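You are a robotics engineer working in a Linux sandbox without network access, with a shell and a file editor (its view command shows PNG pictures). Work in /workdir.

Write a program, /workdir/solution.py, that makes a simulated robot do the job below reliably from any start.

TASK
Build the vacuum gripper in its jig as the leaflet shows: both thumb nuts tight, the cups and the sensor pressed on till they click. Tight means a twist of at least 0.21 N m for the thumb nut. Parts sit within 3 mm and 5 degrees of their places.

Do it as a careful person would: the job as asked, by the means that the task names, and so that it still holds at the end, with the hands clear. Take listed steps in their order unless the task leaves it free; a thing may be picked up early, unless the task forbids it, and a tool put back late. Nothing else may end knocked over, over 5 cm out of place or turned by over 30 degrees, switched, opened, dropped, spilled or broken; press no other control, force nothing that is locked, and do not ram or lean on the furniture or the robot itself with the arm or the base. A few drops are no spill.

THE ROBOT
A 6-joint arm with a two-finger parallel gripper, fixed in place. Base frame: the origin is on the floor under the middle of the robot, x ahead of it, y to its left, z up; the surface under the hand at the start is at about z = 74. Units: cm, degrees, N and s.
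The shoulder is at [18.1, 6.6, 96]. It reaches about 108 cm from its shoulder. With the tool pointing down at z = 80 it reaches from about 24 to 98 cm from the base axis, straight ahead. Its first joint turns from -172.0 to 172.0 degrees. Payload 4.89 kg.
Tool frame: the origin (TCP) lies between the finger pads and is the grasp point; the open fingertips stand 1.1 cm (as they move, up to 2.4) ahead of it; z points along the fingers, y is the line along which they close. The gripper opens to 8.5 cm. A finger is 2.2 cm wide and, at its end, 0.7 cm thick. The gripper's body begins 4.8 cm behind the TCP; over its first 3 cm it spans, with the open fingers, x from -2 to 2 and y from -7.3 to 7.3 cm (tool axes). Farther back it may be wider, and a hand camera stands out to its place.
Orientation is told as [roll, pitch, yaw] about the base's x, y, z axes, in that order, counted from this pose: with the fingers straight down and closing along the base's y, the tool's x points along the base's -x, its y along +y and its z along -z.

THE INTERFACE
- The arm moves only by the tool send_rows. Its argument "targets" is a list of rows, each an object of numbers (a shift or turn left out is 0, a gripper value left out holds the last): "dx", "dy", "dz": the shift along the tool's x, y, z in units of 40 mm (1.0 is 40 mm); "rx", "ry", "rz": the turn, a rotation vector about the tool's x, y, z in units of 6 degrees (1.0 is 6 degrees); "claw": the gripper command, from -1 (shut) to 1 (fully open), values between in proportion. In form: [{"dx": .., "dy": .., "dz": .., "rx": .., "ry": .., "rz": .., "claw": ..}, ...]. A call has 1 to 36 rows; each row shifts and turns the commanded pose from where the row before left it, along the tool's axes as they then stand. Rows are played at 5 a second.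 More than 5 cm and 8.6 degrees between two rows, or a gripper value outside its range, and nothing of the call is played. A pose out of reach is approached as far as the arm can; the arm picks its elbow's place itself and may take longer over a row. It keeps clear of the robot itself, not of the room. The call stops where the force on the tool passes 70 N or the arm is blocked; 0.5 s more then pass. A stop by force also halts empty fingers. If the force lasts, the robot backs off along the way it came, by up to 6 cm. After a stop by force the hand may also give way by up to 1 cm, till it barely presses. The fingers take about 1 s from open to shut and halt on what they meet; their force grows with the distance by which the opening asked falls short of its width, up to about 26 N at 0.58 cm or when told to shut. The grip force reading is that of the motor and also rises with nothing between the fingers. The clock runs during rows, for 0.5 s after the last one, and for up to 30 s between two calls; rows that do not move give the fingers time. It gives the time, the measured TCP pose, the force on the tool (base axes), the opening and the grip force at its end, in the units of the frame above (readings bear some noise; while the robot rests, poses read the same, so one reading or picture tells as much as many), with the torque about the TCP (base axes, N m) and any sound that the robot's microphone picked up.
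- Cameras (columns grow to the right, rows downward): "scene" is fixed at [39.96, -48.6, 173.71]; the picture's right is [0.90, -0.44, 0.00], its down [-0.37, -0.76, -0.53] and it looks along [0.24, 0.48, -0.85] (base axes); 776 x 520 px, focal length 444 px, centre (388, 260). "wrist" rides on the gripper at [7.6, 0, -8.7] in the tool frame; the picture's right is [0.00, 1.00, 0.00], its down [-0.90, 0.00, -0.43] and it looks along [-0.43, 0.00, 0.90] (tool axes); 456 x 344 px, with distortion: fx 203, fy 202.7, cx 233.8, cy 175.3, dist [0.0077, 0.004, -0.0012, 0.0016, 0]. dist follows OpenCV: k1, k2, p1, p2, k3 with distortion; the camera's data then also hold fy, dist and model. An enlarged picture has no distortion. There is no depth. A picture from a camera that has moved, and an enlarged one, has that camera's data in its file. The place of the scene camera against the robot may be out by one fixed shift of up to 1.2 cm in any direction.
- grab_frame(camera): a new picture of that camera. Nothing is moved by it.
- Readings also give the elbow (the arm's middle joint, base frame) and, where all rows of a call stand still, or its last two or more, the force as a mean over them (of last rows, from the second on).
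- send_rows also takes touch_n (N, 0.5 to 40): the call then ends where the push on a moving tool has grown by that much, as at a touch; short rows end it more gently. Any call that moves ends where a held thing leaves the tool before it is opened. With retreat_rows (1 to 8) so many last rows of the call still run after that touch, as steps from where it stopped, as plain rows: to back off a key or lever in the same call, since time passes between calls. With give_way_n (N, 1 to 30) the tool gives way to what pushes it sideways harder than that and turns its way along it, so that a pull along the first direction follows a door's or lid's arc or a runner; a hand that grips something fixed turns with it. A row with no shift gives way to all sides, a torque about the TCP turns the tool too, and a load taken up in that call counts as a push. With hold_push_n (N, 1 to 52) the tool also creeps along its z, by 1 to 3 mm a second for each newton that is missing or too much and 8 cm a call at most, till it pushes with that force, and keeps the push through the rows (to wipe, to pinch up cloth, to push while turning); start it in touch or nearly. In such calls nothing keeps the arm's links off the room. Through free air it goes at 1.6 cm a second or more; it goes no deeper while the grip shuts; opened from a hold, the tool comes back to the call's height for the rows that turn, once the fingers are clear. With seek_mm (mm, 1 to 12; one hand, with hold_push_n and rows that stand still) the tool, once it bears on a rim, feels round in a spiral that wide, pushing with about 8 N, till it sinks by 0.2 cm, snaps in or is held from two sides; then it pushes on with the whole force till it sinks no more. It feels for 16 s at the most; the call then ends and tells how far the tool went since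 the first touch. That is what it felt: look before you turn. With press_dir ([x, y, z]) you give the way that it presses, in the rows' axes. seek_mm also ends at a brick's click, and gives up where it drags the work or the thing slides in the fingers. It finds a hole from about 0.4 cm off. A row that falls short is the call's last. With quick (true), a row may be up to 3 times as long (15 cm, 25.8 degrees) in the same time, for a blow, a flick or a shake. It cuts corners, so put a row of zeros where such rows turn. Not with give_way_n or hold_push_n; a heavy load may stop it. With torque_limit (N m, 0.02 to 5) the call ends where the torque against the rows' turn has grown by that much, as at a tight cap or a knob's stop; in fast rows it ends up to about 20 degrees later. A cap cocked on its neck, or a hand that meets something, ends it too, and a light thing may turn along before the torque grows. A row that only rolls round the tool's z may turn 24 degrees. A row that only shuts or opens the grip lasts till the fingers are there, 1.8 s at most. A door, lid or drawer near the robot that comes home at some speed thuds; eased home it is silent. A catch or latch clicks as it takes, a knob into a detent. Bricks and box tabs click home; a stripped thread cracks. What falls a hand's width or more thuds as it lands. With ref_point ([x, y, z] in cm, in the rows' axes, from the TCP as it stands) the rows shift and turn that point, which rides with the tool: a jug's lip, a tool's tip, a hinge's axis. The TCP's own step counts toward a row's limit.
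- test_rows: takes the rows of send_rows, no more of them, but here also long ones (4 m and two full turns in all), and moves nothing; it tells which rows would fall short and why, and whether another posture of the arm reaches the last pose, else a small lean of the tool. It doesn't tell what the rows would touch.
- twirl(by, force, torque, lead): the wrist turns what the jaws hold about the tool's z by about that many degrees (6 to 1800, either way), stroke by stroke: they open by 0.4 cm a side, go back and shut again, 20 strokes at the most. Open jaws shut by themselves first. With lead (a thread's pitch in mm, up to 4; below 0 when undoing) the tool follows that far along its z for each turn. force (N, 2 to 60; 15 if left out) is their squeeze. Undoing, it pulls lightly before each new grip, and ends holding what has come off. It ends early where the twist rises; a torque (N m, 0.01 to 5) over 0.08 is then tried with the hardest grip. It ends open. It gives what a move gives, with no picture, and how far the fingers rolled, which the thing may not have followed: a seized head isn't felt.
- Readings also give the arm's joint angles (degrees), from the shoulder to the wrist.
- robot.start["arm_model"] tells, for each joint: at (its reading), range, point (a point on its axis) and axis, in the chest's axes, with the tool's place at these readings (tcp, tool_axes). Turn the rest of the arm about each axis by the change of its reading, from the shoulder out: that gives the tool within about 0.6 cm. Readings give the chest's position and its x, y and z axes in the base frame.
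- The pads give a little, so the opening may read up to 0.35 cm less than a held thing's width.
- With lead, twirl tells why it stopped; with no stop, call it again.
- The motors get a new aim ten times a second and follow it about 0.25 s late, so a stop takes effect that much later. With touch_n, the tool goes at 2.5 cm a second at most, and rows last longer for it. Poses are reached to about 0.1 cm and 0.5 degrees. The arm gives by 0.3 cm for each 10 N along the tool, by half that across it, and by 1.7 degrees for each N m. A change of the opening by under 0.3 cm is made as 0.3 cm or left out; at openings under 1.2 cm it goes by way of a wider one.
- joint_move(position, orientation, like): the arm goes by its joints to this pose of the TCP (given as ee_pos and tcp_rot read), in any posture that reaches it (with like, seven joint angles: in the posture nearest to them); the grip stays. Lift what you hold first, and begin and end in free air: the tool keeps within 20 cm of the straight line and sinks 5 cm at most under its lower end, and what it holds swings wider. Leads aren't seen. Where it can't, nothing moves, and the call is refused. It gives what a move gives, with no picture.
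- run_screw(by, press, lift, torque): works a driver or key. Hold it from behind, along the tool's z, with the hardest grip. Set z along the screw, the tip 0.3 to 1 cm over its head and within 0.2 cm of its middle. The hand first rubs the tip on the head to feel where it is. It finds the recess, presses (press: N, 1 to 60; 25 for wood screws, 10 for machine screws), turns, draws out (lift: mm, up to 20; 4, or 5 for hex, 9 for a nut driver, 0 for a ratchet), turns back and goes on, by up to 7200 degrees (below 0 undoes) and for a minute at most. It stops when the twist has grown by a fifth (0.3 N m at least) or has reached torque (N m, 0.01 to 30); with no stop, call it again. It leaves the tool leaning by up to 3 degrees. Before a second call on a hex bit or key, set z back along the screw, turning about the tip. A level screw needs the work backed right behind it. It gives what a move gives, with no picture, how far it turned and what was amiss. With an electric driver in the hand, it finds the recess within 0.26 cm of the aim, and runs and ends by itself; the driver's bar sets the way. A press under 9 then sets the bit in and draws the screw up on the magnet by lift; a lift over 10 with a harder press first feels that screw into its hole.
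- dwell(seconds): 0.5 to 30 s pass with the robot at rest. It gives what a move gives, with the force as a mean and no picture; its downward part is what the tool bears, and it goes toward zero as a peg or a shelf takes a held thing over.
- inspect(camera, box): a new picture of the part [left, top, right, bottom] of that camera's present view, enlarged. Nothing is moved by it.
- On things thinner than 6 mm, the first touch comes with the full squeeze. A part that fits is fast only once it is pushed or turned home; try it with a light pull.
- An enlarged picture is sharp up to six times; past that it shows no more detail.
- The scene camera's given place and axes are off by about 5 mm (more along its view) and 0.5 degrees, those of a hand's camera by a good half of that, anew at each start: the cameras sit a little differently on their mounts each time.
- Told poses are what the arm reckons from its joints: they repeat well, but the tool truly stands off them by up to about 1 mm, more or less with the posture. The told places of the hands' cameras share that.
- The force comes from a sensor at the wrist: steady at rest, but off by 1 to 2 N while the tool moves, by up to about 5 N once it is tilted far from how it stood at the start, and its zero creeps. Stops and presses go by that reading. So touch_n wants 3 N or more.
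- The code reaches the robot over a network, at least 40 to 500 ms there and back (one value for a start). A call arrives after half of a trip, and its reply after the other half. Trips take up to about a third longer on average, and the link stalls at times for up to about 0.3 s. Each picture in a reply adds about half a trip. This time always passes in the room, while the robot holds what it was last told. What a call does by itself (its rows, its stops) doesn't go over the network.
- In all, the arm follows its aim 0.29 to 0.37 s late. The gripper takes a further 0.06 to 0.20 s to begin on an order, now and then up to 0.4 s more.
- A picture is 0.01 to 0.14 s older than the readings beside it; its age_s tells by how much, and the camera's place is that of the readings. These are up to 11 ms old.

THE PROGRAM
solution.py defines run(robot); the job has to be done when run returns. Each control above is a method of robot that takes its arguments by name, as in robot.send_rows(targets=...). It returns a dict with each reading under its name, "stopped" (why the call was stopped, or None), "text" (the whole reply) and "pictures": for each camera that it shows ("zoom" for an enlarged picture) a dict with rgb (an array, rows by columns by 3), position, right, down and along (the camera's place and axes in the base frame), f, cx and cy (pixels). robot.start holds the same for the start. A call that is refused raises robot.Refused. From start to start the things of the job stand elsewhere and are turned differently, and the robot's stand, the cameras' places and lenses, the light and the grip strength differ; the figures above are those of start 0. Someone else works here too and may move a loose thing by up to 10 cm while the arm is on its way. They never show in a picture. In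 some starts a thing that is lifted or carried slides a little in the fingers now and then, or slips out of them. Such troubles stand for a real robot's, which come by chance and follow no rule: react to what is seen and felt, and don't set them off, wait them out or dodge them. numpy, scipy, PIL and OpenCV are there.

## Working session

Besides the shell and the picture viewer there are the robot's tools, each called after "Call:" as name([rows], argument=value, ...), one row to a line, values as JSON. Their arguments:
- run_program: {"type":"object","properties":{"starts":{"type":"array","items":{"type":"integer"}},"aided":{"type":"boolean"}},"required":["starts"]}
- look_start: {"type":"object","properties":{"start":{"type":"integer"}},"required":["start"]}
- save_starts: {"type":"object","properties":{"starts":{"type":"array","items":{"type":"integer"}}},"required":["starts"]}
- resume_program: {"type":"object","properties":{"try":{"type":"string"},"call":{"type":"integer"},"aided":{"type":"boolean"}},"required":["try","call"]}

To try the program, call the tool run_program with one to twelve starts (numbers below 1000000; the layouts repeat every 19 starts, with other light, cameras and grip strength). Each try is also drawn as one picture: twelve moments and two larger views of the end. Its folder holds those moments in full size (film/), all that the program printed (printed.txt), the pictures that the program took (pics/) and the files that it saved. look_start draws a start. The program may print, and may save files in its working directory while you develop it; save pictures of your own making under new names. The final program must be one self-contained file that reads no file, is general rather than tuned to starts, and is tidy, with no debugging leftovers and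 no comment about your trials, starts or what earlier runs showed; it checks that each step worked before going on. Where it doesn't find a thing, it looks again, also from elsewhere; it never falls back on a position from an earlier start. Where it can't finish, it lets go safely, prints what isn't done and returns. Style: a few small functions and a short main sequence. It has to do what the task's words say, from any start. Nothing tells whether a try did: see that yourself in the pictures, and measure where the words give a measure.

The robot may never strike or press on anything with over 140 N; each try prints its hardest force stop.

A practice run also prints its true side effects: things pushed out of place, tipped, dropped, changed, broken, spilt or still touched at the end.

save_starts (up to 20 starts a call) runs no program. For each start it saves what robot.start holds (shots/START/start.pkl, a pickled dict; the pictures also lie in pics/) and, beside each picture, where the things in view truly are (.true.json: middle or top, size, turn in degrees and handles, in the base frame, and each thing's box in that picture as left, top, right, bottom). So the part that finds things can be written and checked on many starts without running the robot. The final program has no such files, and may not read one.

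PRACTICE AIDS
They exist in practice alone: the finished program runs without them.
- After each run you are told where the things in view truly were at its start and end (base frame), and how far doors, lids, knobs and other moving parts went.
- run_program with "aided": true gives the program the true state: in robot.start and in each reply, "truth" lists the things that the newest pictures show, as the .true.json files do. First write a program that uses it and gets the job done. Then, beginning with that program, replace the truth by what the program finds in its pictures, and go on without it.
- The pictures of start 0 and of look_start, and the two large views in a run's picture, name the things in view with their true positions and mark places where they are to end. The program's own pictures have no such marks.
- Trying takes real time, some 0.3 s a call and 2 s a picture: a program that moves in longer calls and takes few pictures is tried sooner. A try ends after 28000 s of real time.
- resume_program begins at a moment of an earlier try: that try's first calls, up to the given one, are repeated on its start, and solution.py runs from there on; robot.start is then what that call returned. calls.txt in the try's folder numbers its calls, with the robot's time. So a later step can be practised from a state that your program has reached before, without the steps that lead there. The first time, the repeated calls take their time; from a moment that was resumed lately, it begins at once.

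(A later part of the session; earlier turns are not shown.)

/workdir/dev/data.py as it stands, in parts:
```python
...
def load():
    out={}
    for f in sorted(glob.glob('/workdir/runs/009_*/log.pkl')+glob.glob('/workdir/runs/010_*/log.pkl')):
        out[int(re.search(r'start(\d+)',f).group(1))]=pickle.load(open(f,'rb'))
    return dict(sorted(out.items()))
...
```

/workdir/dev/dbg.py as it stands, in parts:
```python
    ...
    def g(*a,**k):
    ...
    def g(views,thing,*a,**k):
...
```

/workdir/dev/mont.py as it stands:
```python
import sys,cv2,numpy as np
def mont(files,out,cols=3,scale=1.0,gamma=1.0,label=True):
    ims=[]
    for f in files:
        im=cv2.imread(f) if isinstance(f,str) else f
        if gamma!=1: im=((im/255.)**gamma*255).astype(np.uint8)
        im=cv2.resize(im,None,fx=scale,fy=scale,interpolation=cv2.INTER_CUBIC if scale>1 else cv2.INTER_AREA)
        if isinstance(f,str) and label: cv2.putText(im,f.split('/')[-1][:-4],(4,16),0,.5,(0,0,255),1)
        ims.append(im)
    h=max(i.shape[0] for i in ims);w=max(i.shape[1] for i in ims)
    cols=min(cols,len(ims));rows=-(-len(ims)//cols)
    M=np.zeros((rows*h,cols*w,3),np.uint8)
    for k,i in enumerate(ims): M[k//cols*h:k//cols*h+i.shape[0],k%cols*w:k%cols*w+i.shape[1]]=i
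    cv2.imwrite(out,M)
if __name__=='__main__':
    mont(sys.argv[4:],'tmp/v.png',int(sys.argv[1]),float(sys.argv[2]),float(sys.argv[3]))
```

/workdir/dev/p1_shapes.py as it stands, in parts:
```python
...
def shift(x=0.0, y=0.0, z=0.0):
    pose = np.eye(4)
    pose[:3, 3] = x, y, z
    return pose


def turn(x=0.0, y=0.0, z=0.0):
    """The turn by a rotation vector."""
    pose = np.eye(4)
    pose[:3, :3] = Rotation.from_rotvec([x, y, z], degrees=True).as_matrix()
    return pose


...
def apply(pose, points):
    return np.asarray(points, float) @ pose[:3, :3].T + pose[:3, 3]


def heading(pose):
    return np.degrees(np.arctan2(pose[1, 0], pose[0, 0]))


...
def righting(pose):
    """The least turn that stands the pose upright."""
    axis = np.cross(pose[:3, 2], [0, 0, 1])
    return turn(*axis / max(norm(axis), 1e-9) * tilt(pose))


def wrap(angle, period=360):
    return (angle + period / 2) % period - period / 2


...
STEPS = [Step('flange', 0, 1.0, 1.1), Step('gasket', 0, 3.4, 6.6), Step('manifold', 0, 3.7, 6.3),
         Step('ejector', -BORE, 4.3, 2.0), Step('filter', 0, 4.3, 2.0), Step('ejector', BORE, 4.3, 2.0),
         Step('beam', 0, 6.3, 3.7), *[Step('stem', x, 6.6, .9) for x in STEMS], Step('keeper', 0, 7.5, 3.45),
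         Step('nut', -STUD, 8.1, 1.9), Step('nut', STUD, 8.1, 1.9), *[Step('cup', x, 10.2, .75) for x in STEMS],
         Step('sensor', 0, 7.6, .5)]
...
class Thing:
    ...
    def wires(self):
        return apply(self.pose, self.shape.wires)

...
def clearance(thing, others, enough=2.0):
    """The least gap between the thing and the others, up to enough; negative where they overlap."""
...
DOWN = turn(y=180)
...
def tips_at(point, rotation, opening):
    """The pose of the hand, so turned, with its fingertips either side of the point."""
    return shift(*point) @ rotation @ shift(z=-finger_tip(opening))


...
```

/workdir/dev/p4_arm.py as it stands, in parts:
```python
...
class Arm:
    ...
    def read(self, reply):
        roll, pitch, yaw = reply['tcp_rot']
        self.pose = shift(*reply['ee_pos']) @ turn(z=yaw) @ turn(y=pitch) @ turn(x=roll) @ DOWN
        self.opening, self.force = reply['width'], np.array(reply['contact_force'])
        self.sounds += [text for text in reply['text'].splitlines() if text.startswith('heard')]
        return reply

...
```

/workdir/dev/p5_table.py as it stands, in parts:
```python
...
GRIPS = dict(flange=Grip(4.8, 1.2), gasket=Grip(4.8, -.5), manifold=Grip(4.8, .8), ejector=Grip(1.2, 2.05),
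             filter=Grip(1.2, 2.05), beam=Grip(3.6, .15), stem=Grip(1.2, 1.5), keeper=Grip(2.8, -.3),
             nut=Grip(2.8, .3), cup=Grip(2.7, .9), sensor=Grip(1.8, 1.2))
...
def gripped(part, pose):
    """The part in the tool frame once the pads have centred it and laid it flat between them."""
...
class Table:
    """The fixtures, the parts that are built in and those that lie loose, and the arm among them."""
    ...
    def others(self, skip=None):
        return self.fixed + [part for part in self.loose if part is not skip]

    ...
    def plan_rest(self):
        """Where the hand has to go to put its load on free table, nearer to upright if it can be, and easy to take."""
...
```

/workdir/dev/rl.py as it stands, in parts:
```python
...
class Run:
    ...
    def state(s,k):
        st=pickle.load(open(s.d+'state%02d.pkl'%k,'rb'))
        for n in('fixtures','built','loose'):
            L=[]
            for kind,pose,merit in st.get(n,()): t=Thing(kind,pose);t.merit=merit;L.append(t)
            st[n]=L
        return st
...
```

```bash
cd /workdir && sed -n "990,1150p" runs/039_start1030/log.txt | cut -c1-200 | grep -v "< plan_grasp\|shows_paint"
```

```text
 > take  cup(69.97 -33.17 73.96|0.0 -0.0 -0.0) m2.10 G(69.97 -33.17 77.28|0.0 -0.0 -0.0) o4.0 True s1.20 t1337 r2104
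  . 487 (70.02 -33.17 80.50|-0.1 0.2 0.0) F[-0.2 -1.4  0.8] w3.88 t1339.4 
  . 488 (69.96 -33.21 77.28|0.1 -0.2 -0.0) F[-0.3 -1.3  1. ] w3.88 t1341.7 
  . 489 (69.96 -33.21 77.33|0.1 -0.3 -0.0) F[-0.4 -1.4  1.5] w2.52 t1343.6 
  fit sight_load cup 0.92 d [-0.01 -0.01  0.01] [-0. -0.  0.] (69.99 -33.21 73.95|0.1 -0.0 -0.0) d230
  . 491 (69.93 -33.22 79.28|0.1 -0.3 -0.0) F[-0.6 -1.4  0. ] w2.52 t1345.7 
 > line_up  cup@8.2 t1346 r2112
  . 492 (66.45 -7.18 81.28|-0.2 -0.1 91.0) F[-0.4 -1.3  0.3] w2.34 t1349.6 
  . 493 (65.99 19.94 79.27|0.0 -0.4 90.8) F[-0.6 -1.1  0.9] w2.31 t1352.6 
  . 494 (77.01 20.11 90.29|0.0 -0.4 90.8) F[-0.4 -1.2  0.4] w2.27 t1355.5 
  fit sight_load cup 0.25 d [0.01 0.   0.79] [-0.  0.  0.] (77.02 20.13 86.12|0.0 -0.1 90.8) d231
 !! line_up Setback('the cup has slid in the fingers')
 > recover  t1356 r2125
  . 496 (77.04 20.13 91.28|0.0 -0.4 90.8) F[-0.7 -1.4 -0.2] w2.27 t1358.0 
  fit sight_load cup 0.24 d [ 0.01 -0.    1.53] [ 0. -0. -0.] (77.05 20.16 85.59|0.0 -0.2 90.8) d232
  > put_down  t1358 r2129
   < plan_rest (64.12 19.95 79.65|-180.0 0.2 -89.2)
   . 498 (64.06 19.87 81.60|-0.1 0.1 91.3) F[-0.3 -1.3  0.8] w2.27 t1361.9 
   . 499 (64.12 19.90 79.56|0.1 -0.4 90.8) F[-0.8 -0.8  0.7] w2.24 t1364.5 
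  !! put_down Setback('the cup slipped')
 > recover  t1364 r2137
  . 500 (64.11 19.99 84.58|0.1 -0.4 90.8) F[-0.5 -1.3  0.2] w2.24 t1366.7 
  . 501 (64.16 19.99 89.91|0.1 -0.4 90.8) F[ 0.2 -1.   0. ] w2.24 t1368.5 
  fit sight_load cup 0.00 d [0. 0. 0.] [ 0. -0. -0.] (64.16 20.02 84.22|0.1 -0.2 90.8) d233
  > put_down  t1368 r2143
   < plan_rest (64.12 19.95 79.65|-180.0 0.2 -89.2)
   . 503 (64.16 19.91 81.68|0.1 -0.4 90.8) F[-0.7 -1.   0.8] w2.24 t1371.3 
   . 504 (64.17 19.87 79.49|-0.0 0.1 90.8) F[-0.6 -1.2  0.8] w2.24 t1373.9 
   . 505 (64.17 19.87 79.51|-0.0 0.1 90.8) F[-0.6 -0.9  0.9] w3.43 t1375.6 
   . 506 (64.15 19.89 82.76|-0.0 0.1 90.8) F[-0.5 -0.9 -0.2] w3.43 t1377.2 
 > finish_in_place  cup@8.2 t1377 r2152
  > seen_at_seat  cup@8.2 t1377 r2152
   . 507 (76.93 19.32 93.91|0.2 0.2 89.9) F[-0.9 -1.3  0.4] w3.43 t1380.0 
   fit sight_stack stack 0.59 d [-0.04 -0.04  0.  ] [ 0.  -0.  -0.4] (77.06 11.91 73.96|-0.0 -0.0 90.6) d234
   fit seen_at_seat cup 0.41 d [-0.01 -0.03 -0.06] [-0.  0. -0.] (76.96 20.09 84.10|0.0 0.0 90.6) d235
   . 509 (76.98 20.93 93.95|0.1 -0.0 -90.1) F[-0.4 -1.5  0.2] w3.43 t1387.2 
   fit sight_stack stack 0.70 d [0.03 0.05 0.  ] [ 0.  -0.   0.2] (77.09 11.96 73.96|-0.0 -0.0 90.8) d236
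   fit seen_at_seat cup 0.29 d [ 0.02 -0.02  0.07] [0. 0. 0.] (77.00 20.15 84.23|0.0 -0.0 90.8) d237
 < finish_in_place False
 > examine  cup(64.18 19.85 73.80|0.0 0.3 90.8) m1.70 -0.00 t1387 r2166
  . 511 (66.10 19.88 87.69|0.4 -0.2 0.2) F[-0.3 -0.8  0.4] w3.43 t1395.8 
  update d238 + cup(59.59 20.66 76.36|-180.0 -0.0 -0.0) m1.62 - 
  . 513 (65.46 22.06 95.83|-0.1 0.1 60.0) F[-0.9 -1.2  0.2] w8.50 t1399.5 
  update d239 + cup(59.58 20.70 76.36|180.0 0.0 0.0) m1.75 - 
 < examine None 
 > examine  cup(59.58 20.70 76.36|180.0 0.0 0.0) m1.75 0.00 t1400 r2180
  . 515 (61.55 20.66 87.94|0.1 0.1 -0.2) F[ 0.2 -1.1  0.8] w8.50 t1406.4 
  update d240 + cup(59.59 20.69 76.36|-180.0 0.0 0.0) m1.87 - 
 < examine cup(59.59 20.69 76.36|-180.0 0.0 0.0) m1.87 
 > size_up  cup(59.59 20.69 76.36|-180.0 0.0 0.0) m1.87  t1406 r2185
  . 517 (55.96 20.66 78.85|0.1 -44.9 -0.0) F[ 1.8 -1.3 -1.7] w4.03 t1410.6 
  fit measure cup 0.85 d [ 0.01 -0.02  0.04] [ 0.1 -0.6  0. ] (59.59 20.68 76.39|-179.9 -0.6 0.0) d241
 < size_up G(58.24 20.68 76.55|-0.0 -45.0 0.0) o4.0 False s1.20
 > take  cup(59.59 20.68 76.39|-179.9 -0.6 0.0) m1.87 G(58.24 20.68 76.55|-0.0 -45.0 0.0) o4.0 False s1.20 t1411 r2189
  . 519 (55.92 20.67 78.75|-0.5 -45.0 0.5) F[ 1.8 -1.1 -1.4] w4.03 t1412.8 
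  . 520 (58.29 20.60 76.58|0.1 -44.8 -0.0) F[ 1.8 -1.2 -1.7] w4.03 t1415.2 
  . 521 (58.28 20.60 76.59|0.3 -45.3 -0.2) F[ 1.8 -0.8 -1.5] w2.52 t1417.0 
  fit sight_load cup 0.70 d [0.   0.04 0.02] [ 0.2  0.3 -0.2] (59.61 20.65 76.38|180.0 -0.3 0.0) d242
  . 523 (58.26 20.62 78.61|0.3 -45.3 -0.2) F[ 2.  -0.8 -2.3] w2.52 t1419.1 
 > put_down  t1419 r2196
  < plan_rest (60.16 20.92 76.70|179.7 -44.7 -134.8)
  . 524 (60.11 20.97 78.66|0.9 45.0 45.5) F[-1.6 -0.8  2.6] w2.52 t1423.6 
  . 525 (60.25 20.91 76.55|-0.2 44.9 44.7) F[-2.  -0.7  4.6] w2.52 t1426.2 
  . 526 (60.26 20.89 76.66|-0.2 44.8 44.7) F[-1.6 -0.7  3.2] w2.52 t1427.5 
  . 527 (60.26 20.89 76.66|-0.2 44.8 44.7) F[-1.7 -0.9  3.2] w3.74 t1428.8 
  . 528 (61.79 22.55 78.99|-0.1 44.8 44.8) F[-1.3 -0.9  2.4] w3.74 t1430.5 
 > examine  cup(60.07 20.79 75.22|127.9 89.8 -7.1) m1.70 -134.93 t1430 r2210
  . 529 (57.89 18.50 87.89|0.1 0.2 -135.0) F[-0.4 -0.8  0.6] w3.74 t1441.1 
  update d243 + cup(60.26 20.73 75.28|0.0 88.0 -135.3) m1.86 - 
 < examine cup(60.26 20.73 75.28|0.0 88.0 -135.3) m1.86 
 > size_up  cup(60.26 20.73 75.28|0.0 88.0 -135.3) m1.86  t1441 r2218
  . 531 (56.69 17.22 78.87|0.0 44.7 -135.2) F[ 0.8 -1.5 -3. ] w4.03 t1444.4 
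  fit measure cup 0.80 d [ 0.01 -0.06 -0.06] [-0.1  0.5  0.3] (60.21 20.77 75.23|-2.0 88.5 -137.1) d244
 < size_up G(58.31 18.88 76.55|0.0 45.0 -135.1) o4.0 False s1.20
 > take  cup(60.21 20.77 75.23|-2.0 88.5 -137.1) m1.86 G(58.31 18.88 76.55|0.0 45.0 -135.1) o4.0 False s1.20 t1444 r2221
  . 533 (56.68 17.30 78.78|0.3 45.2 -135.0) F[ 0.9 -1.3 -3.1] w4.03 t1446.6 
  . 534 (58.32 18.87 76.63|-0.4 45.5 -135.0) F[ 0.6 -1.2 -3.5] w4.03 t1448.9 
  . 535 (58.33 18.87 76.64|-0.7 45.0 -135.2) F[ 0.4 -0.7 -3.4] w2.48 t1450.7 
  fit sight_load cup 0.73 d [0.06 0.03 0.03] [-0.3 -0.1  0.3] (60.28 20.80 75.24|-1.8 88.3 -136.9) d245
  . 537 (58.34 18.88 78.58|-0.7 45.0 -135.2) F[ 0.8 -1.3 -3.6] w2.20 t1452.8 
 !! take Setback('the cup slipped')
 > recover  t1453 r2227
  . 538 (58.36 18.86 78.90|-0.7 45.1 -135.2) F[ 0.9 -1.  -4.3] w0.00 t1453.7 ['stopped in row 1: the held thing left the tool']
 !! recover Setback('the cup slipped')
 > recover  t1454 r2228
  . 539 (58.36 18.85 83.89|-0.7 45.0 -135.2) F[ 0.5 -1.5 -3.8] w0.00 t1455.8 
  . 540 (58.33 18.87 90.01|-0.8 45.0 -135.3) F[ 1.2 -1.5 -3.5] w0.00 t1458.0 
  . 541 (60.84 18.82 94.82|0.0 -0.1 0.1) F[-0.8 -1.5  0.5] w8.50 t1463.6 
  update d246 + cup(56.80 17.35 76.36|-180.0 -0.0 -0.0) m1.68 - 
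 > finish_in_place  cup@8.2 t1464 r2236
  > seen_at_seat  cup@8.2 t1464 r2236
   . 543 (77.00 19.37 94.00|0.2 -0.1 90.0) F[-1.1 -0.8  0.7] w8.50 t1468.2 
   fit sight_stack stack 0.57 d [-0.03 -0.01 -0.  ] [ 0.  -0.  -0.1] (77.06 11.95 73.96|-0.0 -0.0 90.6) d247
   fit seen_at_seat cup 0.35 d [ 0.01 -0.01 -0.07] [ 0.  0. -0.] (76.98 20.13 84.09|0.0 -0.0 90.6) d248
   . 545 (76.91 21.01 94.05|0.2 -0.3 -90.2) F[-0.7 -1.2  0.3] w8.50 t1475.4 
   fit sight_stack stack 0.71 d [ 0.02  0.02 -0.  ] [ 0.  -0.   0.1] (77.08 11.97 73.96|-0.0 -0.0 90.8) d249
   fit seen_at_seat cup 0.31 d [ 0.01 -0.04  0.05] [0. 0. 0.] (76.98 20.13 84.21|0.0 -0.0 90.8) d250
 < finish_in_place False
 > examine  cup(56.80 17.35 76.36|-180.0 -0.0 -0.0) m1.68 -0.00 t1475 r2250
  . 547 (58.82 17.27 87.85|0.2 -0.1 -0.0) F[ 0.5 -1.1  0.6] w8.50 t1483.8 
  update d251 + cup(56.73 17.32 76.36|-180.0 0.0 0.0) m1.87 - 
 < examine cup(56.73 17.32 76.36|-180.0 0.0 0.0) m1.87 
 > size_up  cup(56.73 17.32 76.36|-180.0 0.0 0.0) m1.87  t1484 r2256
  . 549 (53.10 17.36 78.78|0.2 -45.0 -0.0) F[ 2.2 -1.2 -1.3] w3.99 t1488.0 
  fit measure cup 0.81 d [0.03 0.02 0.01] [ 0.  -0.6  0. ] (56.75 17.34 76.37|-180.0 -0.6 0.0) d252
 < size_up G(58.12 17.34 76.55|0.0 45.0 0.0) o4.0 False s1.20
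 > take  cup(56.75 17.34 76.37|-180.0 -0.6 0.0) m1.87 G(58.12 17.34 76.55|0.0 45.0 0.0) o4.0 False s1.20 t1488 r2260
 !! take Setback('there is no clear way')
 > recover  t1488 r2264
  . 551 (53.10 17.36 78.80|0.2 -45.0 -0.0) F[ 2.  -1.2 -1.5] w5.21 t1494.4 
  . 552 (53.09 17.37 83.83|0.2 -45.0 -0.0) F[ 2.  -0.9 -2.6] w5.21 t1496.6 
  . 553 (53.13 17.36 90.05|0.2 -45.0 -0.0) F[ 1.7 -1.1 -2.7] w5.21 t1498.6 
  . 554 (55.55 17.36 94.79|-0.4 0.2 0.2) F[-1.  -1.5  0.3] w8.50 t1500.8 
  update d253 +  - 
 > finish_in_place  cup@8.2 t1501 r2272
  > seen_at_seat  cup@8.2 t1501 r2272
   . 556 (77.00 19.21 93.94|0.1 -0.2 89.6) F[-0.4 -1.   0.5] w8.50 t1505.1 
   fit sight_stack stack 0.56 d [-0.06 -0.06 -0.  ] [ 0.  -0.  -0.2] (77.02 11.91 73.96|-0.0 -0.0 90.6) d254
   fit seen_at_seat cup 0.37 d [ 0.01 -0.02 -0.11] [ 0.  0. -0.] (76.94 20.09 84.05|0.0 -0.0 90.6) d255
   . 558 (76.95 20.99 94.04|0.1 -0.1 -90.0) F[-0.4 -1.   0.5] w8.50 t1512.1 
   fit sight_stack stack 0.68 d [0.06 0.05 0.  ] [ 0.  -0.   0.1] (77.08 11.96 73.96|-0.0 -0.0 90.7) d256
   fit seen_at_seat cup 0.32 d [0.   0.02 0.15] [-0.  0.  0.] (76.98 20.18 84.30|0.0 0.0 90.7) d257
 < finish_in_place False
 > examine  cup(56.75 17.34 76.37|-180.0 -0.6 0.0) m1.87 -0.00 t1512 r2285
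  . 560 (58.75 17.30 87.79|0.4 -0.1 -0.0) F[ 0.2 -1.2  0.8] w8.50 t1520.1 
  update d258 + cup(56.73 17.33 76.36|-180.0 0.0 0.0) m1.77 - 
 < examine cup(56.73 17.33 76.36|-180.0 0.0 0.0) m1.77 
 > size_up  cup(56.73 17.33 76.36|-180.0 0.0 0.0) m1.77  t1520 r2290
  . 562 (53.09 17.30 78.76|-0.2 -45.0 0.1) F[ 2.1 -0.9 -1.7] w3.99 t1524.1 
  fit measure cup 0.86 d [0.02 0.01 0.01] [ 0.1 -0.6  0. ] (56.74 17.34 76.37|-179.9 -0.6 0.0) d259
 < size_up G(55.40 17.34 76.55|0.0 -45.0 -0.0) o4.0 False s1.20
```

```bash
cd /workdir && python3 dev/mont.py 2 .9 1 runs/039_start1030/d23[0-3]_*.jpg; grep -n -B6 -A12 "has slid" runs/039_start1008/log.txt runs/034_start135/log.txt | cut -d/ -f3- | cut -c1-170
```

```text
log.txt-813-  . 406 (76.76 -38.24 79.23|-0.0 0.0 -29.8) F[-0.4 -0.1 -0.7] w2.52 t951.3 
log.txt-814- > line_up  cup@12 t951 r1852
log.txt-815-  . 407 (82.89 -17.08 81.13|0.0 -0.1 -90.3) F[-0.2  0.  -0.4] w2.31 t954.1 
log.txt-816-  . 408 (83.03 13.95 79.22|0.0 -0.1 -90.2) F[-0.7 -0.2 -0.7] w2.31 t957.1 
log.txt-817-  . 409 (72.08 14.13 90.19|0.0 -0.1 -90.2) F[-0.3  0.1 -1.1] w2.31 t959.7 
log.txt-818-  fit sight_load cup 0.23 d [ 0.   -0.01  0.75] [-0. -0.  0.] (72.07 14.07 86.13|0.0 0.0 89.8) d157
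log.txt:819: !! line_up Setback('the cup has slid in the fingers')
log.txt-820- > recover  t960 r1865
log.txt-821-  . 411 (72.11 14.14 91.18|0.0 -0.1 -90.2) F[-0.7  0.  -0.8] w2.29 t961.3 
log.txt-822-  fit sight_load cup 0.25 d [-0.01  0.01  1.97] [ 0.  0. -0.] (72.11 14.06 85.15|0.0 -0.0 89.8) d158
log.txt-823-  > put_down  t961 r1869
log.txt-824-    < plan_grasp G(59.01 14.00 77.28|-0.0 -0.0 0.0) o4.0 True s1.20
log.txt-825-   < plan_rest (59.01 14.08 79.99|180.0 0.1 89.8)
log.txt-826-   . 413 (58.99 14.07 81.97|0.1 -0.5 -90.2) F[-0.5  0.3 -0.2] w2.29 t964.6 
log.txt-827-   . 414 (58.99 14.07 79.87|0.3 -0.0 -90.2) F[-0.4  0.1 -0.6] w2.29 t966.9 
log.txt-828-   . 415 (58.99 14.06 79.87|-0.2 0.2 -90.2) F[-0.7  0.   0.1] w3.51 t968.0 
log.txt-829-   . 416 (59.01 14.07 83.11|-0.1 0.2 -90.2) F[-0.3  0.  -0.3] w3.51 t969.2 
log.txt-830- > finish_in_place  cup@12 t969 r1880
log.txt-831-  > seen_at_seat  cup@12 t969 r1880
--
log.txt-880-  fit sight_load cup 0.87 d [ 0.02 -0.    0.01] [ 0. -0. -0.] (53.93 -54.08 73.99|-0.0 -0.0 -0.0) d179
log.txt-881-  . 430 (53.96 -54.06 79.29|-0.0 -0.4 0.1) F[ 0.4  0.  -0.5] w2.49 t1028.2 
log.txt-882- > line_up  cup@12 t1028 r1499
log.txt-883-  . 431 (56.16 -5.95 79.19|0.2 -0.4 89.6) F[-0.1  0.1  0.4] w2.49 t1033.1 
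log.txt-884-  . 432 (67.10 -6.01 90.21|-0.1 -0.3 89.5) F[-0.3 -0.4 -0.1] w2.49 t1035.8 
log.txt-885-  fit sight_load cup 0.28 d [-0.    0.01 -0.03] [ 0.   0.1 -0. ] (67.10 -6.08 86.95|-0.1 0.2 89.5) d180
log.txt:886: !! line_up Setback('the cup has slid in the fingers')
log.txt-887- > recover  t1036 r1508
log.txt-888-  . 434 (67.11 -6.00 91.23|-0.1 -0.3 89.5) F[ 0.  -0.4 -0.3] w2.49 t1037.3 
log.txt-889-  fit sight_load cup 0.24 d [-0.    0.01 -0.03] [ 0.  0. -0.] (67.10 -6.06 88.00|-0.1 0.2 89.5) d181
log.txt-890-  > put_down  t1037 r1510
log.txt-891-    < plan_grasp G(54.00 -6.01 77.31|-0.0 -0.0 0.0) o4.0 True s1.20
log.txt-892-   < plan_rest (54.02 -5.96 77.23|180.0 0.5 -90.5)
log.txt-893-   . 436 (54.02 -5.97 79.24|0.2 -0.5 89.5) F[0.  0.1 0.1] w2.49 t1040.6 
log.txt-894-   . 437 (54.06 -5.99 77.04|0.2 -0.5 89.5) F[0.2 0.  0.4] w2.49 t1043.0 
log.txt-895-   . 438 (54.07 -5.99 77.04|0.2 -0.5 89.5) F[0.4 0.2 0.6] w3.72 t1044.4 
log.txt-896-   . 439 (54.01 -6.02 80.23|0.2 -0.5 89.5) F[ 0.2 -0.2 -0.3] w3.72 t1045.8 
log.txt-897- > finish_in_place  cup@12 t1046 r1519
log.txt-898-  > seen_at_seat  cup@12 t1046 r1519
```

View /workdir/tmp/v.png

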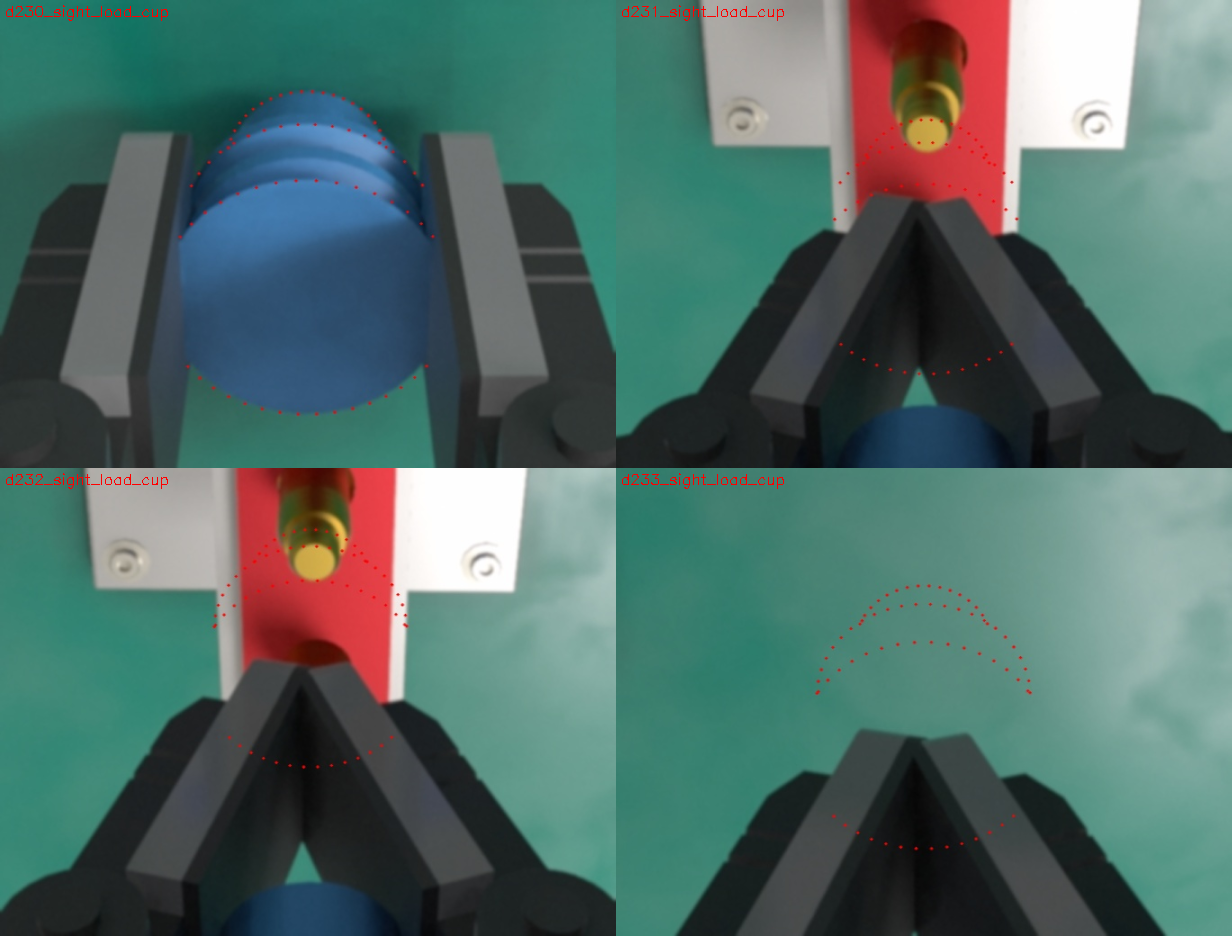

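```bash
cd /workdir && grep -H "fit sight_load" runs/0{20,21,25,28,29,34,39}_start*/log.txt | awk '{for(i=1;i<=NF;i++) if($i=="sight_load"){print $(i+2),$(i+1),$1,$NF}}' | sort -n | head -42 | sed 's/runs.//; s/.log.txt://' | column -c 200; python3 dev/mont.py 3 .6 1 runs/034_start135/d1{79,80,81}_*.jpg runs/039_start1008/d15[6-8]_*.jpg
```

```text
bash: column: command not found
```

View /workdir/tmp/v.png

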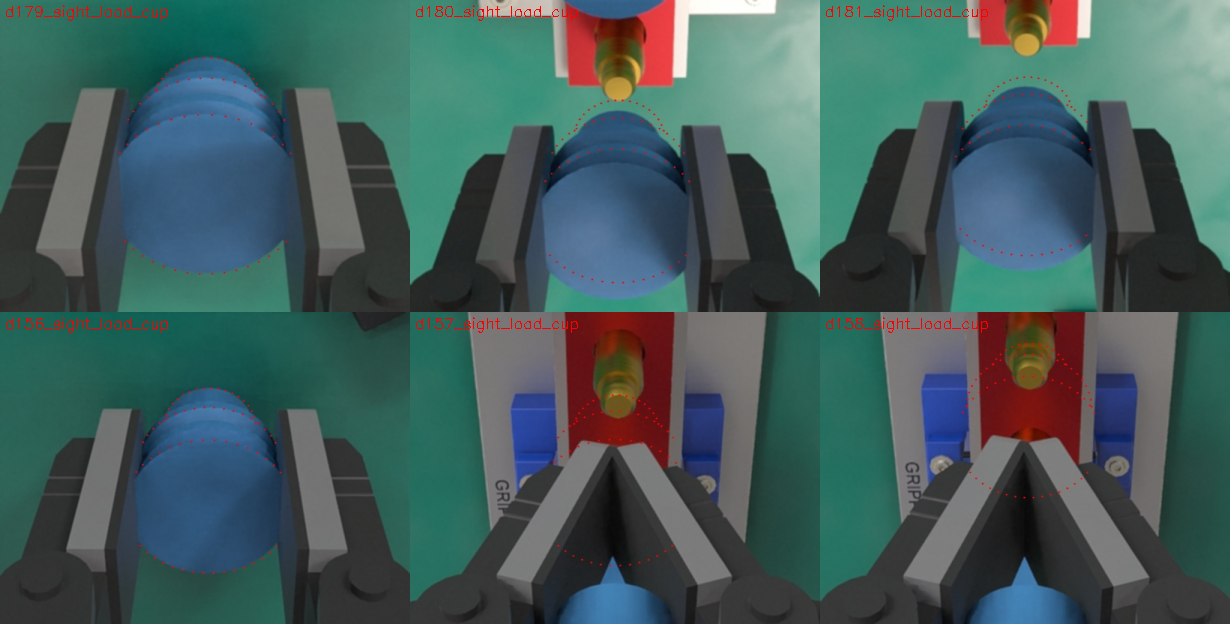

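```bash
cd /workdir && grep -H "fit sight_load" runs/0{20,21,25,28,29,34,39}_start*/log.txt | awk '{for(i=1;i<=NF;i++) if($i=="sight_load"){print $(i+2),$(i+1),$1,$NF}}' | sort -n | head -48 | sed 's/runs.//; s/.log.txt://' | paste - - - -; grep -h "Trying again" runs/0{20,21,25,28,29,34,39}_start*/printed.txt | sort | uniq -c | sort -rn
```

```text
0.00 cup 039_start1030 d233	0.04 cup 029_start110 d173	0.14 cup 029_start110 d195	0.17 cup 028_start95 d204
0.18 cup 020_start65 d194	0.22 cup 029_start109 d173	0.23 cup 020_start65 d195	0.23 cup 039_start1008 d157
0.24 cup 021_start72 d192	0.24 cup 034_start135 d181	0.24 cup 039_start1030 d232	0.25 cup 028_start95 d203
0.25 cup 029_start109 d174	0.25 cup 039_start1008 d158	0.25 cup 039_start1030 d231	0.26 nut 021_start70 d138
0.26 nut 039_start1015 d155	0.28 cup 034_start135 d180	0.36 stem 025_start78 d100	0.37 ejector 029_start121 d076
0.38 stem 020_start65 d118	0.40 cup 025_start84 d187	0.43 cup 039_start1015 d188	0.43 nut 034_start138 d128
0.43 nut 034_start138 d129	0.48 flange 020_start62 d034	0.49 sensor 039_start1013 d202	0.52 ejector 025_start83 d066
0.52 flange 021_start76 d040	0.52 stem 029_start109 d112	0.53 stem 020_start65 d120	0.54 sensor 039_start1029 d203
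0.55 nut 029_start114 d158	0.55 sensor 028_start100 d184	0.55 sensor 034_start144 d182	0.56 cup 028_start104 d170
0.56 sensor 021_start72 d215	0.56 sensor 034_start136 d164	0.57 flange 029_start114 d034	0.57 sensor 020_start63 d179
0.58 sensor 020_start60 d173	0.58 sensor 020_start62 d179	0.59 beam 039_start1022 d090	0.59 nut 021_start71 d141
0.61 sensor 021_start85 d199	0.61 sensor 028_start95 d227	0.61 sensor 029_start108 d182	0.61 sensor 029_start121 d184
     16 Trying again: the stem slipped.
     14 Trying again: there is no room to take the stem.
     13 Trying again: there is no room to take the nut.
     10 Trying again: the nut slipped.
      7 Trying again: the cup slipped.
      7 Trying again: the cup has slid in the fingers.
      6 Trying again: the ejector slipped.
      5 Trying again: there is no room to put the keeper down.
      5 Trying again: the nut is not where it was.
      4 Trying again: the sensor slipped.
      4 Trying again: the manifold is not where it was.
      4 Trying again: the beam is not where it was.
      3 Trying again: the manifold slipped.
      3 Trying again: the keeper slipped.
      3 Trying again: the flange slipped.
      3 Trying again: the fingers missed the nut.
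      3 Trying again: the beam slipped.
      2 Trying again: the fingers missed the keeper.
      2 Trying again: the cup is not where it was.
      1 Trying again: there is no room to take the ejector.
      1 Trying again: there is no clear way.
      1 Trying again: the stem does not go in.
      1 Trying again: the keeper is not where it was.
      1 Trying again: the gasket slipped.
      1 Trying again: the fingers met something at the beam.
      1 Trying again: the filter slipped.
      1 Trying again: the filter is not where it was.
      1 Trying again: the ejector is not home.
      1 Trying again: the cup did not click.
      1 Trying again: the beam does not go in.
      1 Trying again: the arm was stopped: stopped in row 1: the held thing left the tool; the commanded pose is now the measured one.
```

```bash
cd /workdir && grep -H -c -E "no room to put the keeper|no room to take the" runs/0{20,21,25,28,29,34,39}_start*/printed.txt | grep -v ":0"; f=$(grep -l "no room to put the keeper" runs/0{20,21,25,28,29,34,39}_start*/log.txt | tail -1); echo $f; n=$(grep -n "no room to put the keeper" $f | head -1 | cut -d: -f1); sed -n "$((n-25)),$((n+50))p" $f | cut -c1-190
```

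```text
runs/020_start59/printed.txt:1
runs/021_start75/printed.txt:13
runs/025_start87/printed.txt:5
runs/029_start107/printed.txt:14
runs/025_start87/log.txt
  . 280 (87.06 17.34 91.93|0.4 -0.0 90.0) F[ 0.3  0.  -0.3] w2.44 t483.8 
  fit sight_stack stack 0.81 d [ 0.01 -0.02  0.  ] [ 0.  -0.   0.2] (86.90 6.94 73.99|0.0 0.0 89.5) d139
  fit seen_at_seat stem 0.92 d [-0.01 -0.01 -0.05] [ 0.1  0.  -0. ] (86.98 18.94 80.54|0.0 -0.1 89.5) d140
  < shows_paint 0.97
 < seen_at_seat stem(86.98 18.94 80.54|0.0 -0.1 89.5) m0.00
> do  keeper@0 t484 r622
 < plan_grasp G(97.84 -13.33 77.11|-4.0 0.5 89.5) o4.1 False s-0.79
 > examine  keeper(98.00 -13.36 74.99|0.0 -0.0 89.5) m1.82 89.49 t484 r622
  . 282 (94.95 -13.48 97.20|-8.0 0.9 89.4) F[-0.3  0.1 -0.7] w2.44 t487.2 
  fit examine keeper 0.96 d [-0.09 -0.08  0.02] [-0.3 -1.9  0.2] (97.92 -13.44 75.01|-1.9 0.3 89.7) d141
  update d142 + keeper(97.92 -13.44 74.99|-0.0 -0.0 89.7) m1.94 - 
 < examine keeper(97.92 -13.44 74.99|-0.0 -0.0 89.7) m1.94 
 < plan_grasp G(97.92 -12.31 76.83|0.0 28.0 89.7) o4.1 False s-0.47
 > take  keeper(97.92 -13.44 74.99|-0.0 -0.0 89.7) m1.94  t487 r627
  < plan_grasp G(97.92 -12.31 76.83|0.0 28.0 89.7) o4.1 False s-0.47
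  . 284 (97.87 -10.84 79.69|0.1 28.1 89.8) F[ 0.6 -0.3 -0.1] w4.16 t490.6 
  fit measure keeper 0.99 d [ 0.   -0.03  0.03] [1.4 0.1 0. ] (97.94 -13.44 75.02|1.4 0.1 89.8) d143
  < plan_grasp G(97.94 -12.31 76.86|-0.0 28.0 89.8) o4.1 False s-0.46
  . 286 (97.99 -10.81 79.66|0.1 28.1 89.9) F[ 0.6 -0.7 -0.1] w4.16 t492.2 
  . 287 (97.92 -12.34 76.86|0.1 28.1 89.8) F[ 0.9 -1.1 -0.1] w4.16 t494.4 
  . 288 (97.89 -12.32 76.80|0.1 28.0 89.5) F[ 0.8 -0.4  0. ] w2.79 t496.0 
  fit sight_load keeper 0.99 d [ 0.01 -0.    0.1 ] [-0.1 -0.2  0.1] (97.88 -13.50 74.94|0.2 -0.1 89.3) d144
  . 290 (97.94 -12.37 78.87|0.1 28.0 89.5) F[ 0.8 -0.9 -1.8] w2.79 t497.6 
 < take False
 > put_down  t498 r641
  !! plan_rest Setback('there is no room to put the keeper down')
 > recover  t498 r641
  . 291 (97.42 -12.22 83.87|0.1 28.0 89.5) F[ 0.8 -0.5 -1.4] w2.79 t499.5 
  . 292 (96.35 -12.13 90.01|0.1 28.0 89.5) F[ 0.6 -0.7 -1.2] w2.79 t501.4 
  fit sight_load keeper 0.92 d [0.   0.02 0.02] [ 0.  0. -0.] (96.31 -13.31 88.14|0.2 -0.1 89.3) d145
  > put_down  t501 r650
   !! plan_rest Setback('there is no room to put the keeper down')
 > recover  t501 r650
  . 294 (96.35 -12.13 90.96|0.1 28.0 89.5) F[ 1.  -0.7 -1.2] w2.79 t502.8 
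  fit sight_load keeper 0.90 d [-0.02  0.    0.01] [-0.   0.1  0. ] (96.31 -13.30 89.07|0.2 0.0 89.3) d146
  > put_down  t503 r653
   !! plan_rest Setback('there is no room to put the keeper down')
 > recover  t503 r653
  . 296 (95.83 -12.05 91.93|0.1 28.0 89.5) F[ 1.1 -0.4 -1.2] w2.79 t504.2 
  fit sight_load keeper 0.91 d [-0.02 -0.    0.02] [-0.   0.1  0. ] (95.80 -13.22 90.02|0.2 0.1 89.3) d147
  > put_down  t504 r656
   !! plan_rest Setback('there is no room to put the keeper down')
 > recover  t504 r656
  . 298 (95.85 -12.04 92.85|0.1 28.0 89.5) F[ 0.7 -1.  -1.5] w2.79 t505.7 
  fit sight_load keeper 0.93 d [-0.01 -0.    0.01] [-0.   0.1  0. ] (95.82 -13.20 90.92|0.2 0.2 89.3) d148
  > put_down  t506 r660
   !! plan_rest Setback('there is no room to put the keeper down')
 > recover  t506 r660
  . 300 (95.87 -12.03 93.92|-0.0 28.0 89.5) F[ 0.9 -1.  -1.4] w2.79 t507.2 
  fit sight_load keeper 0.94 d [-0.01 -0.    0.02] [-0.   0.2  0. ] (95.84 -13.20 91.97|0.1 0.3 89.3) d149
  > put_down  t507 r663
   < plan_rest (74.04 0.17 76.70|-180.0 -28.0 -90.5)
   . 302 (74.12 0.11 78.61|-0.1 28.0 89.5) F[ 0.6 -0.9 -1. ] w2.79 t511.4 
   . 303 (74.08 0.23 76.60|-0.0 28.0 89.5) F[ 1.1 -0.3  1. ] w2.79 t513.6 
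   . 304 (74.08 0.21 76.50|-0.0 28.0 89.5) F[ 0.9 -0.3  0.2] w3.96 t515.1 
   . 305 (74.02 1.69 79.36|-0.1 28.0 89.5) F[ 0.8 -1.  -0.4] w3.96 t516.5 
 > finish_in_place  keeper@0 t516 r676
  > seen_at_seat  keeper@0 t516 r676
   . 306 (86.87 6.97 89.61|0.2 0.1 90.0) F[ 0.2  0.4 -0.3] w3.96 t519.1 
   fit sight_stack stack 0.60 d [ 0.03  0.01 -0.  ] [-0.   0.  -0.1] (86.93 6.95 73.99|0.0 0.0 89.4) d150
   fit seen_at_seat keeper 0.72 d [0.06 0.13 3.28] [0.1 0.  0. ] (86.99 7.09 84.77|0.0 -0.1 89.4) d151
   < shows_paint 0.00
   . 308 (86.96 6.93 89.63|0.2 -0.1 -90.0) F[ 0.1  0.4 -0.3] w3.96 t526.1 
   fit sight_stack stack 0.59 d [0.05 0.05 0.  ] [-0.  -0.  -0.1] (86.98 7.00 73.99|0.0 0.0 89.3) d152
   fit seen_at_seat keeper 0.59 d [0.   0.09 3.23] [0.  0.  0.1] (86.98 7.09 84.72|0.0 -0.0 89.4) d153
   < shows_paint 0.00
   < shows_paint 0.00
 < finish_in_place False
 < plan_grasp G(74.05 -0.94 76.77|0.0 -0.0 89.3) o4.1 True s1.10
 > examine  keeper(74.05 -0.94 74.65|0.1 0.3 89.3) m1.70 89.33 t526 r689
  . 310 (73.97 -1.46 96.96|-0.1 -0.2 89.3) F[ 0.9  0.4 -0.1] w3.96 t533.8 
  fit examine keeper 0.90 d [ 0.04 -0.08 -0.15] [-1.2 -0.1 -0.4] (74.09 -1.02 74.50|-0.1 1.5 89.0) d154
  update d155 + keeper(74.09 -0.95 73.99|0.0 -0.0 88.9) m1.93 - 
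 < examine keeper(74.09 -0.95 73.99|0.0 -0.0 88.9) m1.93 
 < plan_grasp G(74.09 -0.95 76.51|0.0 -0.0 88.9) o4.1 True s1.10
 > take  keeper(74.09 -0.95 73.99|0.0 -0.0 88.9) m1.93  t534 r697
```

```bash
cd /workdir && cat > tmp/t_rest.py <<'E'
exec(open('dev/rl.py').read())
import time
class A: pass
def table_of(name,k):
    r=Run(name);st=r.state(k);a=A();a.mount=st['mount'];a.load=None
    t=Table(a);t.level,t.fixtures,t.loose,t.stack,t.done=st['level'],st['fixtures'],st['loose'],st['stack'],k;t.jig=t.fixtures[0];return t
def hold(t,part,pitch,flip,dz=0):
    w,tips=GRIPS[part.kind];corner=1.1*np.sin(np.radians(abs(pitch)))
    pose=tips_at(apply(part.pose,[0,0,max(tips,corner-.5)+dz]),turn(z=heading(part.pose)+flip)@turn(y=pitch)@DOWN,w)
    a=t.arm;a.load=gripped(part,pose);a.pose=shift(z=2)@pose;a.opening=w;a.held=Thing(part.kind,a.pose@a.load.pose)
if __name__=='__main__':
    runs={}
    for d in sorted(glob.glob('runs/0*_start*')):
        if int(d[5:8]) in (20,21,25,28,29,34,39) and os.path.exists(d+'/state18.pkl'): runs[int(d.split('start')[1])%19]=d[5:]
    for L in sorted(runs)[int(sys.argv[1])::2]:
        out=[]
        for k in (0,1,2,6,11):
            for pitch in (0,28):
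                t=table_of(runs[L],k);part=max((p for p in t.loose if p.kind==STEPS[k].kind),key=lambda p:p.merit);t.loose.remove(part)
                part.pose=righting(part.pose)@shift(*-part.pose[:3,3])@part.pose+np.pad(part.pose[:3,3:],((0,1),(3,0)))
                hold(t,part,pitch,0 if abs(wrap(heading(part.pose)))<100 else 180);t0=time.time()
                try: g=t.plan_rest();p=Thing(part.kind,g@t.arm.load.pose);s='%.1f/%.1f'%(clearance(p,t.others(),9),p.wires[:,2].min()-t.level)
                except Setback: s='FAIL'
                out.append('%s%d %s %.0fs'%(part.kind[0],pitch,s,time.time()-t0))
        print(L,' | '.join(out),flush=True)
E
(python3 tmp/t_rest.py 0 > tmp/s1.txt 2>&1 & python3 tmp/t_rest.py 1 > tmp/s2.txt 2>&1; wait); sort -n tmp/s1.txt tmp/s2.txt
```

```text
0 f0 4.0/0.0 0s | f28 4.0/0.0 0s | g0 3.7/0.5 0s | g28 3.7/0.5 0s | m0 8.5/0.0 0s | m28 8.5/0.0 0s | b0 3.6/0.0 0s | b28 4.5/0.4 0s | k0 3.7/0.3 0s | k28 3.7/0.6 0s
1 f0 5.7/0.0 0s | f28 5.7/0.0 0s | g0 3.5/0.5 0s | g28 7.3/0.5 0s | m0 7.3/0.0 0s | m28 7.3/0.0 0s | b0 3.6/0.0 0s | b28 3.6/0.4 0s | k0 4.7/0.3 0s | k28 4.7/0.5 0s
2 f0 4.1/0.0 0s | f28 4.1/0.0 0s | g0 3.6/0.5 0s | g28 3.6/0.5 0s | m0 6.3/0.0 0s | m28 6.3/0.0 0s | b0 4.4/0.0 0s | b28 4.4/0.4 0s | k0 5.1/0.3 0s | k28 5.1/0.5 0s
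3 f0 5.6/0.0 0s | f28 5.6/0.0 0s | g0 3.6/0.5 0s | g28 3.6/0.5 0s | m0 4.5/0.0 0s | m28 4.5/0.0 0s | b0 5.0/0.0 0s | b28 5.0/0.4 0s | k0 4.5/0.3 0s | k28 4.5/0.5 0s
4 f0 4.5/0.0 0s | f28 4.5/0.0 0s | g0 5.2/0.5 0s | g28 5.2/0.5 0s | m0 5.3/0.0 0s | m28 5.3/0.0 0s | b0 4.1/0.0 0s | b28 4.1/0.4 0s | k0 4.8/0.3 0s | k28 4.9/0.5 0s
5 f0 4.9/0.0 0s | f28 4.9/0.0 0s | g0 3.6/0.5 0s | g28 5.4/0.5 0s | m0 3.7/0.0 0s | m28 3.7/0.0 0s | b0 3.8/0.0 0s | b28 3.8/0.4 0s | k0 4.6/0.3 0s | k28 4.6/0.5 0s
6 f0 4.7/0.0 0s | f28 4.7/0.0 0s | g0 3.6/0.5 0s | g28 3.6/0.5 0s | m0 3.9/0.0 0s | m28 3.9/0.0 0s | b0 4.0/0.0 0s | b28 4.0/0.4 0s | k0 5.7/0.3 0s | k28 5.7/0.5 0s
7 f0 4.0/0.0 0s | f28 4.0/0.0 0s | g0 3.7/0.5 0s | g28 3.7/0.5 0s | m0 5.4/0.0 0s | m28 5.4/0.0 0s | b0 7.3/0.0 0s | b28 7.3/0.4 0s | k0 5.4/0.3 0s | k28 5.4/0.6 0s
8 f0 4.8/0.0 0s | f28 4.8/0.0 0s | g0 3.4/0.5 0s | g28 3.4/0.5 0s | m0 4.5/0.0 0s | m28 4.5/0.0 0s | b0 4.0/0.0 0s | b28 3.8/0.4 0s | k0 3.8/0.3 0s | k28 3.8/0.5 0s
9 f0 4.6/0.0 0s | f28 4.6/0.0 0s | g0 4.3/0.5 0s | g28 4.3/0.5 0s | m0 5.1/0.0 0s | m28 5.1/0.0 0s | b0 4.1/0.0 0s | b28 4.1/0.4 0s | k0 3.5/0.3 0s | k28 3.5/0.5 0s
10 f0 4.2/0.0 0s | f28 4.2/0.0 0s | g0 5.3/0.5 0s | g28 5.3/0.5 0s | m0 5.9/0.0 0s | m28 5.9/0.0 0s | b0 3.6/0.0 0s | b28 3.6/0.4 0s | k0 4.1/0.3 0s | k28 4.1/0.5 0s
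11 f0 3.7/0.0 0s | f28 3.7/0.0 0s | g0 5.0/0.5 0s | g28 5.0/0.5 0s | m0 4.4/0.0 0s | m28 4.4/0.0 0s | b0 3.5/0.0 0s | b28 3.8/0.4 0s | k0 4.0/0.3 0s | k28 4.0/0.5 0s
12 f0 9.0/0.0 0s | f28 9.0/0.0 0s | g0 3.5/0.5 0s | g28 3.8/0.5 0s | m0 5.4/0.0 0s | m28 5.4/0.0 0s | b0 6.7/0.0 0s | b28 6.7/0.4 0s | k0 5.6/0.3 0s | k28 5.6/0.5 0s
13 f0 4.8/0.0 0s | f28 4.8/0.0 0s | g0 4.4/0.5 0s | g28 4.4/0.5 0s | m0 4.2/0.0 0s | m28 4.2/0.0 0s | b0 4.5/0.0 0s | b28 4.5/0.4 0s | k0 4.5/0.3 0s | k28 4.5/0.5 0s
14 f0 3.5/0.0 0s | f28 3.5/0.0 0s | g0 4.1/0.5 0s | g28 5.7/0.5 0s | m0 4.2/0.0 0s | m28 4.2/0.0 0s | b0 3.9/0.0 0s | b28 3.9/0.4 0s | k0 6.1/0.3 0s | k28 6.1/0.5 0s
15 f0 5.0/0.0 0s | f28 5.0/0.0 0s | g0 6.9/0.5 0s | g28 6.9/0.5 0s | m0 4.0/0.0 0s | m28 4.0/0.0 0s | b0 6.1/0.0 0s | b28 6.1/0.4 0s | k0 4.2/0.3 0s | k28 4.2/0.5 0s
16 f0 8.5/0.0 0s | f28 8.5/0.0 0s | g0 3.6/0.5 0s | g28 3.7/0.5 0s | m0 4.7/0.0 0s | m28 4.7/0.0 0s | b0 4.1/0.0 0s | b28 4.1/0.4 0s | k0 6.0/0.3 0s | k28 6.0/0.5 0s
17 f0 9.0/0.0 0s | f28 9.0/-0.0 0s | g0 3.6/0.5 0s | g28 3.6/0.5 0s | m0 5.7/0.0 0s | m28 5.7/0.0 0s | b0 4.5/0.0 0s | b28 4.5/0.4 0s | k0 3.6/0.3 0s | k28 3.5/0.5 0s
18 f0 5.8/0.0 0s | f28 5.8/-0.0 0s | g0 3.5/0.5 0s | g28 3.5/0.5 0s | m0 4.7/0.0 0s | m28 3.7/0.0 0s | b0 4.1/0.0 0s | b28 4.1/0.4 0s | k0 4.7/0.3 0s | k28 4.7/0.6 0s
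```

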